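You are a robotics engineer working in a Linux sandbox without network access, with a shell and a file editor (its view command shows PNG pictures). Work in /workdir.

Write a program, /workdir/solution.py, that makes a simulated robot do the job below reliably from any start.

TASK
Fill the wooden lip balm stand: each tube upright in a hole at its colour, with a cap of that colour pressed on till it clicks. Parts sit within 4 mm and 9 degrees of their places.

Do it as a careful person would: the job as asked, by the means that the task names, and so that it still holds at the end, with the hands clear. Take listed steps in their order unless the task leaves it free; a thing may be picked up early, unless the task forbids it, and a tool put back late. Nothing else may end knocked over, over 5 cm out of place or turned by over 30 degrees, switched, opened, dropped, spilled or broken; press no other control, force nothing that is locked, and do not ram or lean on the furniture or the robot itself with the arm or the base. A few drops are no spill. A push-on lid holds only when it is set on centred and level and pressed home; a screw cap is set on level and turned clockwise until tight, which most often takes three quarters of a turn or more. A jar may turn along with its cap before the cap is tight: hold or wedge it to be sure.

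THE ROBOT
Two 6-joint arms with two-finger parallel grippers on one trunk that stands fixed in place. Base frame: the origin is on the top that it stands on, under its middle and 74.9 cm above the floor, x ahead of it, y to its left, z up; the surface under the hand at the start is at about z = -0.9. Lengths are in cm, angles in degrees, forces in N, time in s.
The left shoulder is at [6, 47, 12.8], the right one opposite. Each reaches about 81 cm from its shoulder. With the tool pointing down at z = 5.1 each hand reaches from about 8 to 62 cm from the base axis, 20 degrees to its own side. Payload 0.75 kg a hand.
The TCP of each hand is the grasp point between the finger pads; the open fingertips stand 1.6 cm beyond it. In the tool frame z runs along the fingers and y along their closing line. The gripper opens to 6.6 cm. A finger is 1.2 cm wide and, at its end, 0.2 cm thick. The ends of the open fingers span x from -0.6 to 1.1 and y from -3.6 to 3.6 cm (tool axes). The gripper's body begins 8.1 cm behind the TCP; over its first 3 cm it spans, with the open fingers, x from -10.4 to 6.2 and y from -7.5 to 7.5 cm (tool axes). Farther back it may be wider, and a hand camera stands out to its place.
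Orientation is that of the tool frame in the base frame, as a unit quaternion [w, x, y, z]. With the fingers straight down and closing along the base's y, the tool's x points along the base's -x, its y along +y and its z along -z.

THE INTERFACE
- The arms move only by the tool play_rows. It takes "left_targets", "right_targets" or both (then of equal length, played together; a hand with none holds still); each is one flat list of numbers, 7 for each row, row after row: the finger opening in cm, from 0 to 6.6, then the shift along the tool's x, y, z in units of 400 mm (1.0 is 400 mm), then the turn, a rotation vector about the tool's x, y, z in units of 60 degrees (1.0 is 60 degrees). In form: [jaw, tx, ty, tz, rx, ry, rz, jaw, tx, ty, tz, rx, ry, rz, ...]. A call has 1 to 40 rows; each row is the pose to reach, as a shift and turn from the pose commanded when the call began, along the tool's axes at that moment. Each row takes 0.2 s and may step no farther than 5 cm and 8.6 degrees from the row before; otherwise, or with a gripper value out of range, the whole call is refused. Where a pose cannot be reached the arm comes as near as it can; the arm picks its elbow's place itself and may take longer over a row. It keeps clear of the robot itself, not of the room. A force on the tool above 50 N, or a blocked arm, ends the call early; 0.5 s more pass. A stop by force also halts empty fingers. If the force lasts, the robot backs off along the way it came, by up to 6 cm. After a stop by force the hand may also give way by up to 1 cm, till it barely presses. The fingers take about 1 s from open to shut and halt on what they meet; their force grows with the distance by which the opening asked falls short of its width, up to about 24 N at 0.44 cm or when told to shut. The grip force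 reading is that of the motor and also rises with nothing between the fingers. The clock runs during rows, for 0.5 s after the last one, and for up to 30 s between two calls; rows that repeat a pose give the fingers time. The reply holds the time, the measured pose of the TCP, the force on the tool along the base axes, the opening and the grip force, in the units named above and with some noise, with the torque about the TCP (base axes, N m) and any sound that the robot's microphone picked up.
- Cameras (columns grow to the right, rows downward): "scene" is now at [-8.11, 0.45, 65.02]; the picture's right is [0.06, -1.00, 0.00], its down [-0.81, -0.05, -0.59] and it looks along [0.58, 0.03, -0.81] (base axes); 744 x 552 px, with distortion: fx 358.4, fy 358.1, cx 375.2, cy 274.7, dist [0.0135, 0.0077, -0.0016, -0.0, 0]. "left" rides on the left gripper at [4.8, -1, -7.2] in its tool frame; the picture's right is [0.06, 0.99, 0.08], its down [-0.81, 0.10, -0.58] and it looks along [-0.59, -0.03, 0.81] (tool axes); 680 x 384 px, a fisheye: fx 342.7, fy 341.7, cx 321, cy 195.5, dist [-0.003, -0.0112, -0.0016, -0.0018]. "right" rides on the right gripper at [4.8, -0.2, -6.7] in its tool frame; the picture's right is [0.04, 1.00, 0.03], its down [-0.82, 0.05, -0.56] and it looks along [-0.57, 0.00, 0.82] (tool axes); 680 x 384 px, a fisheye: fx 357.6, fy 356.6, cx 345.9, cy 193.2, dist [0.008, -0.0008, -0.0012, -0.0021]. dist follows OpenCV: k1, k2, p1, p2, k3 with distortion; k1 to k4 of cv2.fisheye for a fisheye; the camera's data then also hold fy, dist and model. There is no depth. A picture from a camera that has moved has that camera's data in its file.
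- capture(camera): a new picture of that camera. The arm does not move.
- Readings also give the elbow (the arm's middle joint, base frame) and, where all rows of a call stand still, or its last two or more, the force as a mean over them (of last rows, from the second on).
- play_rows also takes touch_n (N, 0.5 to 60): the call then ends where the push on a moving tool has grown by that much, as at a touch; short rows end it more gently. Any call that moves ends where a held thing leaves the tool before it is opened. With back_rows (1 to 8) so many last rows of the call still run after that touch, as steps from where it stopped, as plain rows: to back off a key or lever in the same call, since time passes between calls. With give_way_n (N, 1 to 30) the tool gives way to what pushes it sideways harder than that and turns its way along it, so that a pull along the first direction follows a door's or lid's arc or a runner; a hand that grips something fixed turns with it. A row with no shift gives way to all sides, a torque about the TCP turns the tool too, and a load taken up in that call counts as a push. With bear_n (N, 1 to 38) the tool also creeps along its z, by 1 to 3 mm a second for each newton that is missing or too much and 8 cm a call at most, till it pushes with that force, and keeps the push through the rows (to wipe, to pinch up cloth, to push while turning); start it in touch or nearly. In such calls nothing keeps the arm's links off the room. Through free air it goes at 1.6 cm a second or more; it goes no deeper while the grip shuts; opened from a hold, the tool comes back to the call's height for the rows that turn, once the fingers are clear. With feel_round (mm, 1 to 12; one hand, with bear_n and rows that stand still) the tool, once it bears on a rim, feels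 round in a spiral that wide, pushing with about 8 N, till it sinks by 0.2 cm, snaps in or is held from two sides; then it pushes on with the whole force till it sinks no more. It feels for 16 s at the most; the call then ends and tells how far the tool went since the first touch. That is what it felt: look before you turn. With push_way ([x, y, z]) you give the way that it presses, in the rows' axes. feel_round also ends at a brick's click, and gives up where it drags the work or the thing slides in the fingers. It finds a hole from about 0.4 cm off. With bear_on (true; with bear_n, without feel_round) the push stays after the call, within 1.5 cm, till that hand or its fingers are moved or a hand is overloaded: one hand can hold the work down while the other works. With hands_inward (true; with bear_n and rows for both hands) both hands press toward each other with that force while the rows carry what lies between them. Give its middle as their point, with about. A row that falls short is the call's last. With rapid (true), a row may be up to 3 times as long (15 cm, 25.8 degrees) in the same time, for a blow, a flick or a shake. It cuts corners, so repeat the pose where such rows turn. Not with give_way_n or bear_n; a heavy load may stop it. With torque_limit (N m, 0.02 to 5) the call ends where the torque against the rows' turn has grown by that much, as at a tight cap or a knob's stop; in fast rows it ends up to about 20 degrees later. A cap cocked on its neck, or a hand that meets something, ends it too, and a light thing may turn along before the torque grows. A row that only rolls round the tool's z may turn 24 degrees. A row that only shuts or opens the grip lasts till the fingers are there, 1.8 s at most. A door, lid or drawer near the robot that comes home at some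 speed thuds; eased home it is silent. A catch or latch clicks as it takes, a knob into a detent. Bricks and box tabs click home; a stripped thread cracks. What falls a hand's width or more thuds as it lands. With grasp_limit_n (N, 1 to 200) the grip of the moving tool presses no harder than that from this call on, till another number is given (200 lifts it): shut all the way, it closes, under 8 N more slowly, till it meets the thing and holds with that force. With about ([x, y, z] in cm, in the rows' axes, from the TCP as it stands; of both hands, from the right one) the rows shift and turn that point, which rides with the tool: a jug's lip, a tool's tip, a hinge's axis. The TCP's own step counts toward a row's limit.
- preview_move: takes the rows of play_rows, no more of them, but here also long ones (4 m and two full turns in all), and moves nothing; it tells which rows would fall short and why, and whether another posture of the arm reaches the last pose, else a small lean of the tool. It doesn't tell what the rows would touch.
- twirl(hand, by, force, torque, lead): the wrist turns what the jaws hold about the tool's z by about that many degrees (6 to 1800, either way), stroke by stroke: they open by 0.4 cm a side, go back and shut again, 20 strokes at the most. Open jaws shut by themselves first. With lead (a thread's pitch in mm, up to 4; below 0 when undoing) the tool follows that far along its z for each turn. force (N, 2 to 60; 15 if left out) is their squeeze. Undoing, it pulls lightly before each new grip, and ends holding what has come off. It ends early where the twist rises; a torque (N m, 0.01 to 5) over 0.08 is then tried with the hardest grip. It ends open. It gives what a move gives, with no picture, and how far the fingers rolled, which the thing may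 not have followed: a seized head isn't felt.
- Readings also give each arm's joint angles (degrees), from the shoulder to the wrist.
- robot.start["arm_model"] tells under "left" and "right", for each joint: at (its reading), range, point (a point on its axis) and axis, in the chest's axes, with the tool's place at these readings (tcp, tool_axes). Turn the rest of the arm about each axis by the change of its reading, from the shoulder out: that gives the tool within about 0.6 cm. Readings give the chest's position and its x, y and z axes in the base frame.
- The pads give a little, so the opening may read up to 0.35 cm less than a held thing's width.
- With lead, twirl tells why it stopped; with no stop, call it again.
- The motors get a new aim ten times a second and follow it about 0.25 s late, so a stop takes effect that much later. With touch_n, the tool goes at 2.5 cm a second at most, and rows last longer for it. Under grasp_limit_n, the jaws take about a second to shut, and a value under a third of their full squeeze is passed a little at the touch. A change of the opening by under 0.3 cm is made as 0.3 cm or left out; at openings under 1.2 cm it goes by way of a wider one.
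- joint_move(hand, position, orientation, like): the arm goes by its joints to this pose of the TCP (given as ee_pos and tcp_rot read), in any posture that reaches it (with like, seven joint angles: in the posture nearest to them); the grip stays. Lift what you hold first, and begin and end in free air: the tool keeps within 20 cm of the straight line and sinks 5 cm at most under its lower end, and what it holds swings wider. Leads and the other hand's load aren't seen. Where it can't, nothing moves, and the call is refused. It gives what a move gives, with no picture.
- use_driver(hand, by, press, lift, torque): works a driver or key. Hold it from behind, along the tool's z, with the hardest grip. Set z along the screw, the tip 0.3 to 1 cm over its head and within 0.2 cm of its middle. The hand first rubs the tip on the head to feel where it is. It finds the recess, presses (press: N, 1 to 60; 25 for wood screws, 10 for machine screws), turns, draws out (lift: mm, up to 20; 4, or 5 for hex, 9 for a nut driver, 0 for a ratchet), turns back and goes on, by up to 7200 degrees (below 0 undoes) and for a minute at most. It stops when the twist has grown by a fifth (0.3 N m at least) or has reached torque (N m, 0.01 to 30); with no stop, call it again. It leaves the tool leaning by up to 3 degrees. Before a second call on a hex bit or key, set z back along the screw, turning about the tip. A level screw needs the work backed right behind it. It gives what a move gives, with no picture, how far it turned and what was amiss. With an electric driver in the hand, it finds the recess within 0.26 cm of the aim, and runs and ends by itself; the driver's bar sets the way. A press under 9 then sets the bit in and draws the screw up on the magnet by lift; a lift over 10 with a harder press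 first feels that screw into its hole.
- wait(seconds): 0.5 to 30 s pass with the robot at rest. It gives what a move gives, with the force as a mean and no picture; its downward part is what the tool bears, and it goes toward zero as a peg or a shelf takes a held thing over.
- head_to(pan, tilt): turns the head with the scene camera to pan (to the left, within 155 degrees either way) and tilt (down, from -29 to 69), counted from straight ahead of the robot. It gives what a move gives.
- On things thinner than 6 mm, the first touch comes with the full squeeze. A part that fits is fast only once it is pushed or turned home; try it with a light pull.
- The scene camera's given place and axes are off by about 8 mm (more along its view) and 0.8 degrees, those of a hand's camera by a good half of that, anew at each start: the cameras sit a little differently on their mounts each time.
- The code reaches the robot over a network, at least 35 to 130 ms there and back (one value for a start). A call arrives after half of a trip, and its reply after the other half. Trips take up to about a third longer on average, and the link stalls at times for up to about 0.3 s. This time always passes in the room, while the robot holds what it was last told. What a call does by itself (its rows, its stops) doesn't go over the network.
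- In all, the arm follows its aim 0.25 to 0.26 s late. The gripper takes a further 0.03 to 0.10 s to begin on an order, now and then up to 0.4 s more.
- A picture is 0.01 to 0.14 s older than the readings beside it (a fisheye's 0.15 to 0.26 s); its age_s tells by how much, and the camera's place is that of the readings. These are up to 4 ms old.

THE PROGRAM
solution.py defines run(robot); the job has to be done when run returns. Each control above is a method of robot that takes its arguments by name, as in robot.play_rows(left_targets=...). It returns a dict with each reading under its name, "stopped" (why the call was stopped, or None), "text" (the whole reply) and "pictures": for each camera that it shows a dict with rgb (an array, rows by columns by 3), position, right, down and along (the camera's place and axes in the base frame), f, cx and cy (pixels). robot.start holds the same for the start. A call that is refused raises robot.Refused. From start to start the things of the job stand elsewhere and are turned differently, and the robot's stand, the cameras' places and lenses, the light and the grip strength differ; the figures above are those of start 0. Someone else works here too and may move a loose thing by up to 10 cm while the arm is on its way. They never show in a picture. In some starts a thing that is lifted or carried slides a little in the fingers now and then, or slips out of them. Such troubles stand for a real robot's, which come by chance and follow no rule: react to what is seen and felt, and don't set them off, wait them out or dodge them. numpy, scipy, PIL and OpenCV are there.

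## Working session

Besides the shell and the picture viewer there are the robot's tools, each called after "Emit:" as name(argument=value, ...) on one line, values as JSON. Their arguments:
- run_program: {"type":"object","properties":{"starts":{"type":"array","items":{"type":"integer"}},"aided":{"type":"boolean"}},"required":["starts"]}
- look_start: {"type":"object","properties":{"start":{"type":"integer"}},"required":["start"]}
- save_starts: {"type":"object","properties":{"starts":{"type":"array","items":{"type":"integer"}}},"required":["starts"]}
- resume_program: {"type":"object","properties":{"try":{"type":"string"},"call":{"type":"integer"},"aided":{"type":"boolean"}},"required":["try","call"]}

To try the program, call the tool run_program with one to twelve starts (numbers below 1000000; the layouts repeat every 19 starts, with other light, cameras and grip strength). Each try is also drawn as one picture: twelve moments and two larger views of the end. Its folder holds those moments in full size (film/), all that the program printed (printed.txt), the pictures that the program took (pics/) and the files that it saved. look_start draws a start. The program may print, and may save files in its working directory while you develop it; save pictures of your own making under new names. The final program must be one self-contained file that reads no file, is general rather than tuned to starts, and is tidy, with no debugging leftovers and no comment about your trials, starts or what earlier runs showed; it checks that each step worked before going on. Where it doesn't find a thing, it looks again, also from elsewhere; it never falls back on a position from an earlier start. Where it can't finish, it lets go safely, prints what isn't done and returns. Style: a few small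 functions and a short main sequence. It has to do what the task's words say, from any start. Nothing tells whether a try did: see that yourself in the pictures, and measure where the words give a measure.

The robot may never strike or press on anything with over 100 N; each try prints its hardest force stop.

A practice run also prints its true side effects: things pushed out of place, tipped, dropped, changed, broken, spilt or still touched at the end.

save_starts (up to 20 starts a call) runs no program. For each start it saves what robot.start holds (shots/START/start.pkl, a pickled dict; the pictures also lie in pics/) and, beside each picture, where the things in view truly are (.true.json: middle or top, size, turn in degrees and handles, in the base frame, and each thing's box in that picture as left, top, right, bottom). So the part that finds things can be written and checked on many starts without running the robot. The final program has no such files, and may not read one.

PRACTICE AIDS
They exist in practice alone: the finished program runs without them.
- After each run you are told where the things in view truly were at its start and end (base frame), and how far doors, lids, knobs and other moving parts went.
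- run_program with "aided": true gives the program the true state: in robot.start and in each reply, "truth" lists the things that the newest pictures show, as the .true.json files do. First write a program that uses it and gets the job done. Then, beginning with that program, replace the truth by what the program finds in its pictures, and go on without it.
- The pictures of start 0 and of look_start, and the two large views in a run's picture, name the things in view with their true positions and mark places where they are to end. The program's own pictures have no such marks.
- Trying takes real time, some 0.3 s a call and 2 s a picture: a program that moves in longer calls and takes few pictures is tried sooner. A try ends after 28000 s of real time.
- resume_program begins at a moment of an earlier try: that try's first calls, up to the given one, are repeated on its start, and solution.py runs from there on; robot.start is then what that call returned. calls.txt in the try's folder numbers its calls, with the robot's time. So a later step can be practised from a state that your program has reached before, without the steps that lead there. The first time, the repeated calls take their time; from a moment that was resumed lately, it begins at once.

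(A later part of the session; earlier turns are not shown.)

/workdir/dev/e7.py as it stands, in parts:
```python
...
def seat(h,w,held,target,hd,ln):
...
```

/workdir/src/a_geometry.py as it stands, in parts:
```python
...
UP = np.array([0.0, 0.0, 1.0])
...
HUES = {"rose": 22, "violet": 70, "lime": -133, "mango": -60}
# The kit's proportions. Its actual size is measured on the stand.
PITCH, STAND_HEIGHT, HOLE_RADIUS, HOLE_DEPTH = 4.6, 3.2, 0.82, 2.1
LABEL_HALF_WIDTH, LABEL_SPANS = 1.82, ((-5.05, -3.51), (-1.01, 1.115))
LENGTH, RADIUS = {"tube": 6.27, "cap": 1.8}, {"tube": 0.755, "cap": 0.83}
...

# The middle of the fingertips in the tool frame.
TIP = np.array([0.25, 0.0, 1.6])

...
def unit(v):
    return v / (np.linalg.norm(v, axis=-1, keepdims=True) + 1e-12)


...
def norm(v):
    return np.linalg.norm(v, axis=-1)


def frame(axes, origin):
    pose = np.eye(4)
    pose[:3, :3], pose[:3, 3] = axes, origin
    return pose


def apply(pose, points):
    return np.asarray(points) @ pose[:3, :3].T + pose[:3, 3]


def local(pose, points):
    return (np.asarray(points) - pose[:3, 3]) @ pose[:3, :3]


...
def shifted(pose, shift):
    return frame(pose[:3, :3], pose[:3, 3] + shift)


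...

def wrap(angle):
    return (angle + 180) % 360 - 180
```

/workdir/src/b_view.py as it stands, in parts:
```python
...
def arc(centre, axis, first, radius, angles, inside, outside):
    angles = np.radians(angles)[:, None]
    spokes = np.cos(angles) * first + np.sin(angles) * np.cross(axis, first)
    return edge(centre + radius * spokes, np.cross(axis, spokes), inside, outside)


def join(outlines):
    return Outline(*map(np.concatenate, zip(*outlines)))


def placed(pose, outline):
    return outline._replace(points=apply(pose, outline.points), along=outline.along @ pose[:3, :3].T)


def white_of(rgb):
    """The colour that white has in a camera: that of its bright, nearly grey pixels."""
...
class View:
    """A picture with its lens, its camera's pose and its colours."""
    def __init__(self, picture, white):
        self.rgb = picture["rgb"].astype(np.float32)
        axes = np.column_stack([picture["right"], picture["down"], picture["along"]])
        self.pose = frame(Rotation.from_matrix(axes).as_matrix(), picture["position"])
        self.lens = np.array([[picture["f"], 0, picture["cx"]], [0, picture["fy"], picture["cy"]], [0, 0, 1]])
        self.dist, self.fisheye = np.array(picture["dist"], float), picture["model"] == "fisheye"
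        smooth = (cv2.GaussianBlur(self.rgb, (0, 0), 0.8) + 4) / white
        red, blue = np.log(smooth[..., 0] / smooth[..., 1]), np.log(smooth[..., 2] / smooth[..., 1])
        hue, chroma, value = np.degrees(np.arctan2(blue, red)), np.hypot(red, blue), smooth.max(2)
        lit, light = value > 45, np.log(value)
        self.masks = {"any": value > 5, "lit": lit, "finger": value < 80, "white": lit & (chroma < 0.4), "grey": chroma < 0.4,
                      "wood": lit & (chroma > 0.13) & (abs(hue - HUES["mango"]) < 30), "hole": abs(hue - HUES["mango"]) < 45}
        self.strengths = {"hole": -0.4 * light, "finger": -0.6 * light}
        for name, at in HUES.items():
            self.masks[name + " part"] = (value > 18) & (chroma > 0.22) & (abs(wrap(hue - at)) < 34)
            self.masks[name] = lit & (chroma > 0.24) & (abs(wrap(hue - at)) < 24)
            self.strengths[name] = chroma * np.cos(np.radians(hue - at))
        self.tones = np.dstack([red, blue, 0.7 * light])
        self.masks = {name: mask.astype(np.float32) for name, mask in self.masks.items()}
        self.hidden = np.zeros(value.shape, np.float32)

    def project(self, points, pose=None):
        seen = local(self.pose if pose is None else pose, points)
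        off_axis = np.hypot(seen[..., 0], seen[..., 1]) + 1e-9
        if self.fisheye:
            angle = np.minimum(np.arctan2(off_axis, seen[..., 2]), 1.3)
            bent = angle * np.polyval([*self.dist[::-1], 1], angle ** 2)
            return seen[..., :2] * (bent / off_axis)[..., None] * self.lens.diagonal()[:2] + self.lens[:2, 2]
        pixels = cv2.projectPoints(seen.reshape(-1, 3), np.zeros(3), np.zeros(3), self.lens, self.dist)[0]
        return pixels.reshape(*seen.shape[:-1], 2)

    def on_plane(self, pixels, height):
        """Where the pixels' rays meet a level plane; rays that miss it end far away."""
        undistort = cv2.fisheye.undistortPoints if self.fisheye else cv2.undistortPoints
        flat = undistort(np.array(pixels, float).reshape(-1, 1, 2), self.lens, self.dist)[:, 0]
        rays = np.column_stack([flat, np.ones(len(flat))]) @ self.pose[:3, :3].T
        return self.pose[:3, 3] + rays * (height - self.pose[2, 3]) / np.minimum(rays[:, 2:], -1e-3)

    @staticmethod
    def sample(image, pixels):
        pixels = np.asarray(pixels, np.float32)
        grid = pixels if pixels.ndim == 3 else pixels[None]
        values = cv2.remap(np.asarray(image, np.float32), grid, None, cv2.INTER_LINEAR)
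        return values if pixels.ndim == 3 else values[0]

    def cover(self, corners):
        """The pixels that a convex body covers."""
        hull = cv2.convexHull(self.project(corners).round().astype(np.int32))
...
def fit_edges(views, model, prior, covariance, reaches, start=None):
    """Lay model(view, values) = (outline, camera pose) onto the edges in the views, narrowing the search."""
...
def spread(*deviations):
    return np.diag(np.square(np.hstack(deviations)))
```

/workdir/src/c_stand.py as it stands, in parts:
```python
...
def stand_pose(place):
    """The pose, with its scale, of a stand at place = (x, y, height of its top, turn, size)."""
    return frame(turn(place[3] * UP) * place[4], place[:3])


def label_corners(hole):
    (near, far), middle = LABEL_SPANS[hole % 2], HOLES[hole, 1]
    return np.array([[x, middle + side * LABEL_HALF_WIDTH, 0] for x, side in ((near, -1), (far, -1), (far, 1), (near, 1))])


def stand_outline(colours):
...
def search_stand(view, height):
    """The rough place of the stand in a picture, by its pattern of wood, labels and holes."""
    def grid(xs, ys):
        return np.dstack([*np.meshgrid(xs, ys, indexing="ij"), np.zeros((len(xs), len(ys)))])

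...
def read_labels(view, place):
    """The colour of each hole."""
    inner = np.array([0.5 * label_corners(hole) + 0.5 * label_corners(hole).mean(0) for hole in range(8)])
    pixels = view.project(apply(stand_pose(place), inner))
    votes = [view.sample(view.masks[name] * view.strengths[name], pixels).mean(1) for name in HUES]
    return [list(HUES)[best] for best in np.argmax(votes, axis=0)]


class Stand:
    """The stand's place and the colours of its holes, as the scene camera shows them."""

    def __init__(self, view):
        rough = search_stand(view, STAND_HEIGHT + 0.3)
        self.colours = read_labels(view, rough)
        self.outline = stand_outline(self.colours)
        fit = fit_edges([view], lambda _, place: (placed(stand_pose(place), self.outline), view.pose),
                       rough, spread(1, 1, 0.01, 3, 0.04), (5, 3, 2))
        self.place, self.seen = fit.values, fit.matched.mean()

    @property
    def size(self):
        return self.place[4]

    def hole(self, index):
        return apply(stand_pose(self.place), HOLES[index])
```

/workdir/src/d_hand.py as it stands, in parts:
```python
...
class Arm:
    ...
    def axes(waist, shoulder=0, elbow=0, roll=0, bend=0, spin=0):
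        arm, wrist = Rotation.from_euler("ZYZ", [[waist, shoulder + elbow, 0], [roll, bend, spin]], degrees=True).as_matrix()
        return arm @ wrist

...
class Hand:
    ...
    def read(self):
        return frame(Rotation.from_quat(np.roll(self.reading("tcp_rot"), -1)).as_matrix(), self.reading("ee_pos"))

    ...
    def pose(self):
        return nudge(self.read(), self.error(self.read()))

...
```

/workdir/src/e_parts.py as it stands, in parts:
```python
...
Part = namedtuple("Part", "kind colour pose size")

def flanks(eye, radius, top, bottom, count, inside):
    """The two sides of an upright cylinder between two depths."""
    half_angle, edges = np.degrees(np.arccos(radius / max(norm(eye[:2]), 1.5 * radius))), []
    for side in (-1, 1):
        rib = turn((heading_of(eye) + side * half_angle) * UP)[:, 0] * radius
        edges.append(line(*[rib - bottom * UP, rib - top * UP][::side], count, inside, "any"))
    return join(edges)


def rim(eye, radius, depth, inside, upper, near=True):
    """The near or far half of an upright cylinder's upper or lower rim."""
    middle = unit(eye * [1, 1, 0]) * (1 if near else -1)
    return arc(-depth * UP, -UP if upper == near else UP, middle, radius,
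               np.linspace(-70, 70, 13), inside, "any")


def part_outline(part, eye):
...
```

```bash
cd /workdir && python3 - <<'E'
s=open('src/a_geometry.py').read()
s=s.replace('''
# The middle of the fingertips''','''# The stand, the tray and the work board as blocks in the stand's frame: middle, half sides and top.
BLOCKS = np.array([[-0.2, 0, 5.0, 10.3, 0], [-0.4, 24.8, 5.2, 9.7, -1.65], [5, 0, 16.2, 40, -STAND_HEIGHT]])
TABLE = -4.1
# How far a part goes into or over its seat.
OVERLAP = {"tube": 2.04, "cap": 1.28}

# The middle of the fingertips''').replace('PITCH, STAND_HEIGHT, HOLE_RADIUS, HOLE_DEPTH = 4.6, 3.2, 0.82, 2.1','PITCH, STAND_HEIGHT, HOLE_RADIUS = 4.6, 3.2, 0.82')
s=s.replace('''def wrap(angle):''','''def grid(xs, ys, zs):
    return np.stack(np.meshgrid(xs, ys, zs, indexing="ij"), axis=-1).squeeze().astype(float)


def cloud(xs, ys, zs):
    return grid(xs, ys, zs).reshape(-1, 3)


def wrap(angle):''')
open('src/a_geometry.py','w').write(s)

s=open('src/b_view.py').read()
a=s.index('    def project('); b=s.index('    @staticmethod\n    def sample')
s=s[:a]+'''    def project(self, points, pose=None):
        seen = local(self.pose if pose is None else pose, points)
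        off_axis = np.hypot(seen[..., 0], seen[..., 1]) + 1e-9
        angle = np.minimum(np.arctan2(off_axis, seen[..., 2]), 1.3)
        bent, terms = (angle, self.dist) if self.fisheye else (np.tan(angle), self.dist[:2])
        bent = bent * np.polyval([*terms[::-1], 1], bent ** 2)
        return seen[..., :2] * (bent / off_axis)[..., None] * self.focus + self.centre

'''+s[b:]
s=s.replace('''self.lens = np.array([[picture["f"], 0, picture["cx"]], [0, picture["fy"], picture["cy"]], [0, 0, 1]])''','''self.focus, self.centre = [picture["f"], picture["fy"]], [picture["cx"], picture["cy"]]''')
open('src/b_view.py','w').write(s)

s=open('src/c_stand.py').read()
s=s[:s.index('class Stand')]+'''class Stand:
    """The stand's place, the colours of its holes, and the parts that have been set into it."""

    def __init__(self, view):
        rough = search_stand(view, STAND_HEIGHT + 0.3)
        self.colours = read_labels(view, rough)
        self.outline = stand_outline(self.colours)
        fit = fit_edges([view], lambda _, place: (placed(stand_pose(place), self.outline), view.pose),
                        rough, spread(1, 1, 0.01, 3, 0.04), (5, 3, 2))
        self.place, self.seen = fit.values, fit.matched.mean()
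        self.parts = {}

    @property
    def size(self):
        return self.place[4]

    def point(self, points):
        return apply(stand_pose(self.place), points)

    def within(self, points):
        return apply(np.linalg.inv(stand_pose(self.place)), points)

    def ground(self, points):
        """The height of the surface under each point."""
        inside = (abs(self.within(points)[..., None, :2] - BLOCKS[:, :2]) < BLOCKS[:, 2:4]).all(-1)
        return self.place[2] + self.size * np.where(inside, BLOCKS[:, 4], TABLE).max(-1)

    def distance(self, points):
        """How far each point is from the stand, the tray, the board and the table."""
        points = self.within(points)
        beside, above = norm(np.maximum(abs(points[:, None, :2] - BLOCKS[:, :2]) - BLOCKS[:, 2:4], 0)), points[:, 2:] - BLOCKS[:, 4]
        return np.minimum(np.where(beside > 0, np.hypot(beside, above.clip(0)), above).min(1), points[:, 2] - TABLE)


'''
open('src/c_stand.py','w').write(s)

s=open('src/e_parts.py').read()
s=s.replace('''def flanks(''','''def spine(part, shares):
    """Points on a part's axis, from its top (0) to its foot (1)."""
    return apply(part.pose, np.multiply.outer(shares, -LENGTH[part.kind] * part.size * UP))


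def middle(part):
    return spine(part, 0.5)


def centred(part, axes, point):
    return part._replace(pose=frame(axes, point + axes[:, 2] * LENGTH[part.kind] * part.size / 2))


def ring(part, share, radius):
    return arc(spine(part, share), part.pose[:3, 2], part.pose[:3, 0], radius * part.size, np.arange(0, 360, 20), "", "").points


def hull(part, margin):
    spare = margin / LENGTH[part.kind]
    return np.vstack([ring(part, share, RADIUS[part.kind] + margin) for share in (-spare, 1 + spare)])


def flanks(''',1).replace('''    middle = unit(eye * [1, 1, 0]) * (1 if near else -1)
    return arc(-depth * UP, -UP if upper == near else UP, middle, radius,
               np.linspace''','''    facing = unit(eye * [1, 1, 0]) * (1 if near else -1)
    return arc(-depth * UP, -UP if upper == near else UP, facing, radius, np.linspace''')
open('src/e_parts.py','w').write(s)

open('src/f_find.py','w').write('''# ---------------------------------------------------------------- finding loose parts

def loose_colour(view, stand, colour):
    """The pixels of a colour that belong neither to the stand nor to what is set in it."""
    known = [hull(part, 0.25) for part in stand.parts.values() if part.colour == colour]
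    known += [stand.point(label_corners(hole)) for hole in range(8) if stand.colours[hole] == colour]
    corners = np.r_[BLOCKS[0, :2], 0] + cloud([-1, 1], [-1, 1], [0, -1]) * np.r_[BLOCKS[0, 2:4], STAND_HEIGHT]
    top = view.cover(stand.point(corners[::2]))
    cover = view.cover(stand.point(corners)) - top + sum(map(view.cover, known))
    cover = cv2.dilate(cover, np.ones((5, 5)))
    if colour == "mango" and top.any():
        cover += cv2.dilate(top, np.ones((5, 5))) * (view.strengths[colour] < np.median(view.strengths[colour][top > 0]) + 0.4)
    return cv2.morphologyEx(view.masks[colour + " part"] * (cover + view.hidden == 0), cv2.MORPH_OPEN, np.ones((3, 3)))


def spot_parts(view, stand):
    """The loose parts in a picture, roughly: standing tubes as such, and every other patch of colour as a cap."""
    area = stand.point(grid(np.arange(-21, 20.5, 0.25), np.arange(-50, 50, 0.25), 0))
    *tall, neck = [view.project(area + height * stand.size * UP) for height in (-0.8, 0.3, 1.4, 3.45, 2.6)]
    area[..., 2] = stand.ground(area) + 0.85
    low, neck = view.project(area), view.sample(view.tones[..., 2] > np.median(view.tones[..., 2]) - 0.1, neck)
    parts = []
    for colour in HUES:
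        mask = loose_colour(view, stand, colour)
        for kind in ("tube", "cap"):
            for _ in range(4):
                if kind == "tube":
                    levels = [cv2.GaussianBlur(view.sample(mask, pixels), (0, 0), 1.3) for pixels in tall]
                    score = np.prod(levels, axis=0) ** 0.25 * neck
                else:
                    plan = view.sample(mask, low)
                    score = cv2.GaussianBlur(plan, (0, 0), 2.6) - cv2.blur(plan, (33, 33))
                if score.max() < 0.3:
                    break
                point = area[np.unravel_index(score.argmax(), score.shape)]
                if kind == "tube":
                    point = np.r_[point[:2], stand.place[2] + 0.3]
                parts.append(centred(Part(kind, colour, None, stand.size), np.eye(3), point))
                mask = mask * (1 - view.cover(hull(parts[-1], 0.5)))
    return parts


def search_part(view, part, reach):
    """The evidence for a part near its supposed place, and the part shifted to where it is strongest."""
    outline, steps = part_outline(part, view.pose[:3, 3]), np.arange(-reach, reach + 0.1, 0.2)
    pixels = view.project(outline.points)
    normals = unit((view.project(outline.points + 0.01 * outline.along) - pixels)[:, ::-1] * [-1, 1])
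    shifts = cloud(steps, steps, 0)
    pixels, evidence = view.project(shifts[:, None] + outline.points), 0
    for name in set(outline.inside):
        own = outline.inside == name
        inner, outer = pixels[:, own] - 4 * normals[own], pixels[:, own] + 4 * normals[own]
        contrast = norm(view.sample(view.tones, inner) - view.sample(view.tones, outer))
        evidence += (view.sample(view.masks[name], inner) * np.minimum(contrast / 0.35, 1) - 0.5).sum(1)
    return evidence.max(), part._replace(pose=shifted(part.pose, shifts[evidence.argmax()]))


''')
E
cat > dev/t11.py <<'E'
exec(open('/workdir/dev/core.py').read())
for s in range(8):
    S=pickle.load(open(f'/workdir/shots/{s}/start.pkl','rb')); p=S['pictures']['scene']; v=View(p,white_of(p['rgb']))
    st=Stand(v); t=time.time(); P=spot_parts(v,st); t=time.time()-t
    T=json.load(open(f'/workdir/shots/{s}/pics/000_scene.true.json'))['things']; C=np.array([t['centre'] for t in T])
    M=np.array([middle(p) for p in P]); j=norm(M[:,None]-C).argmin(1); A=np.c_[M[:,:2],np.ones(len(M))]; e=C[j,:2]-M[:,:2]; e-=A@np.linalg.lstsq(A,e,rcond=None)[0]
    print(s,round(t,2),''.join(p.colour[0].upper() if p.kind=='tube' else p.colour[0] for p in P),len(set(j)),norm(e).round(1))
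E
python3 dev/t11.py
```

```text
0 0.1 RRRRVVVVLLLLMMMM 15 [0.3 0.2 0.2 1.5 0.2 0.1 1.1 4.5 0.2 0.3 0.4 1.1 0.3 0.2 0.2 0.7]
1 0.11 RRRRVVVVLLLLMMMM 16 [0.2 0.2 0.2 0.3 0.1 0.2 0.1 0.5 0.5 0.5 0.3 0.3 0.2 0.1 0.3 0.6]
2 0.1 RRRRVVVVLLLLMMMM 16 [0.5 0.3 0.4 0.1 0.1 0.1 0.2 0.5 0.1 0.3 0.4 0.5 0.2 0.3 0.3 0.2]
3 0.11 RRRRVVVVLLLLMMMM 16 [0.2 0.3 0.3 0.  0.2 0.2 0.3 0.1 0.3 0.4 0.2 0.3 0.5 0.1 0.7 0.5]
4 0.13 RRRRVVVVLLLLMMMM 15 [0.5 0.8 0.4 0.8 0.6 0.5 1.7 0.7 0.4 0.3 0.4 3.4 0.7 0.7 0.4 1.3]
5 0.11 RRRRVVVVLLLLMMMM 15 [0.7 0.2 0.2 2.1 0.6 0.3 0.3 0.2 0.3 0.1 0.  0.8 0.4 0.3 0.6 1.1]
6 0.12 RRRRVVVVLLLLMMMM 16 [0.3 0.1 0.  0.4 0.5 0.1 0.3 0.3 0.2 0.1 0.3 0.2 0.4 0.1 0.3 0.4]
7 0.11 RRRRVVVVLLLLMMMM 16 [0.4 0.3 0.3 0.3 0.1 0.3 0.3 0.2 0.5 0.1 0.1 0.4 0.3 0.4 0.2 0.5]
```

```bash
cd /workdir && python3 - <<'E'
s=open('src/f_find.py').read()
a=s.index('def spot_parts'); b=s.index('def search_part')
s=s[:a]+'''def spot_parts(view, stand):
    """The loose parts in a picture, roughly: standing tubes as such, and every other patch of colour as a cap."""
    tops = stand.point(grid(np.arange(-21, 20.5, 0.25), np.arange(-50, 50, 0.25), 3.45))
    facing = unit((view.pose[:3, 3] - tops) * [1, 1, 0]) * RADIUS["tube"]
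    balm, (neck, *wraps) = view.project(tops), [view.project(tops + facing - depth * UP) for depth in (0.7, 2.2, 3.3, 4.4)]
    middles = {"tube": tops - LENGTH["tube"] / 2 * UP, "cap": np.dstack([tops[..., :2], stand.ground(tops) + 0.85])}
    low, light = view.project(middles["cap"]), view.tones[..., 2]
    bright = view.sample(light, neck) > view.sample(light, wraps[0])

    def smooth(plan, width):
        return cv2.GaussianBlur(plan, (0, 0), width)

    def tube_score(mask):
        wrap_share = np.mean([smooth(view.sample(mask, pixels), 1) for pixels in wraps], axis=0)
        return smooth(wrap_share ** 2 * view.sample(mask, balm) * view.sample(view.masks["white"], neck) * bright, 1.3)

    def cap_score(mask):
        plan = view.sample(mask, low)
        return smooth(plan, 2.6) - cv2.blur(plan, (33, 33)) - 0.15

    parts = []
    for colour in HUES:
        mask = loose_colour(view, stand, colour)
        for kind, rate in (("tube", tube_score), ("cap", cap_score)):
            for _ in range(4):
                score = rate(mask)
                LOG.append(round(float(score.max()),2))
                if score.max() < 0.25:
                    break
                parts.append(centred(Part(kind, colour, None, stand.size), np.eye(3), middles[kind].reshape(-1, 3)[score.argmax()]))
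                mask = mask * (1 - view.cover(hull(parts[-1], 0.5)))
    return parts


'''+s[b:]
s=s.replace('return cv2.morphologyEx(view.masks[colour + " part"] * (cover + view.hidden == 0), cv2.MORPH_OPEN, np.ones((3, 3)))','return view.masks[colour + " part"] * (cover + view.hidden == 0)')
open('src/f_find.py','w').write(s)
E
sed -i 's/^    st=Stand(v); t=/    LOG=[]; st=Stand(v); t=/; s/norm(e).round(1))/norm(e).round(1)); print(*LOG)/' dev/t11.py; python3 dev/t11.py
```

```text
0 0.13 RRrrVVvvLLllMMmm 16 [0.1 0.  0.  0.1 0.  0.1 0.1 0.1 0.  0.  0.1 0.1 0.1 0.1 0.1 0.1]
0.51 0.48 0.0 0.58 0.56 0.0 0.43 0.43 0.0 0.59 0.58 -0.15 0.7 0.65 0.0 0.61 0.63 -0.15 0.65 0.58 0.02 0.61 0.6 -0.08
1 0.11 RRrrVVvvLLllMMmm 16 [0.2 0.1 0.1 0.  0.  0.1 0.1 0.1 0.  0.1 0.1 0.  0.  0.  0.1 0.1]
0.43 0.3 0.01 0.53 0.58 -0.0 0.43 0.36 0.0 0.59 0.58 -0.15 0.73 0.62 0.0 0.65 0.64 -0.15 0.55 0.5 0.0 0.63 0.61 -0.15
2 0.11 RRrrVVvvLLllMMmm 16 [0.2 0.2 0.  0.3 0.2 0.2 0.2 0.1 0.2 0.2 0.2 0.1 0.2 0.1 0.  0.4]
0.43 0.42 0.0 0.59 0.56 0.01 0.42 0.41 0.0 0.61 0.59 -0.15 0.7 0.58 0.0 0.64 0.63 -0.15 0.64 0.64 0.0 0.62 0.61 -0.02
3 0.12 RRrrVVvvLLllMMmm 16 [0.  0.1 0.1 0.1 0.1 0.1 0.1 0.2 0.  0.1 0.  0.2 0.  0.  0.1 0.1]
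0.53 0.5 0.0 0.59 0.55 0.09 0.55 0.46 0.03 0.53 0.56 -0.15 0.73 0.71 0.0 0.63 0.63 -0.15 0.68 0.58 0.01 0.63 0.61 0.07
4 0.11 RRrrVVvvLLllMMmm 16 [0.1 0.  0.2 0.1 0.1 0.1 0.1 0.  0.1 0.1 0.1 0.1 0.  0.1 0.1 0. ]
0.54 0.48 0.0 0.57 0.56 0.1 0.54 0.52 0.0 0.59 0.59 -0.15 0.7 0.63 0.0 0.65 0.63 -0.15 0.68 0.68 0.0 0.62 0.62 -0.11
5 0.11 RRrrVVvvLLllMMmm 16 [0.2 0.1 0.1 0.1 0.1 0.1 0.1 0.1 0.  0.1 0.1 0.1 0.1 0.  0.  0. ]
0.6 0.59 0.0 0.6 0.57 0.06 0.64 0.52 0.0 0.6 0.6 -0.15 0.74 0.71 0.01 0.64 0.56 -0.15 0.71 0.69 0.09 0.63 0.58 0.12
6 0.12 RRrrVVvvLLllMMmm 16 [0.2 0.  0.  0.  0.1 0.1 0.1 0.2 0.1 0.1 0.1 0.1 0.2 0.2 0.1 0.1]
0.61 0.58 0.03 0.6 0.59 0.08 0.51 0.5 0.01 0.6 0.6 -0.15 0.6 0.53 0.0 0.63 0.62 -0.15 0.7 0.66 0.0 0.61 0.61 0.01
7 0.1 RRrrVVvvLLllMMmm 16 [0.1 0.1 0.1 0.1 0.1 0.1 0.2 0.1 0.1 0.1 0.2 0.1 0.1 0.  0.  0.1]
0.55 0.5 0.03 0.61 0.6 0.08 0.6 0.56 0.02 0.59 0.59 -0.15 0.66 0.65 0.0 0.65 0.63 -0.15 0.69 0.68 0.01 0.62 0.62 -0.02
```

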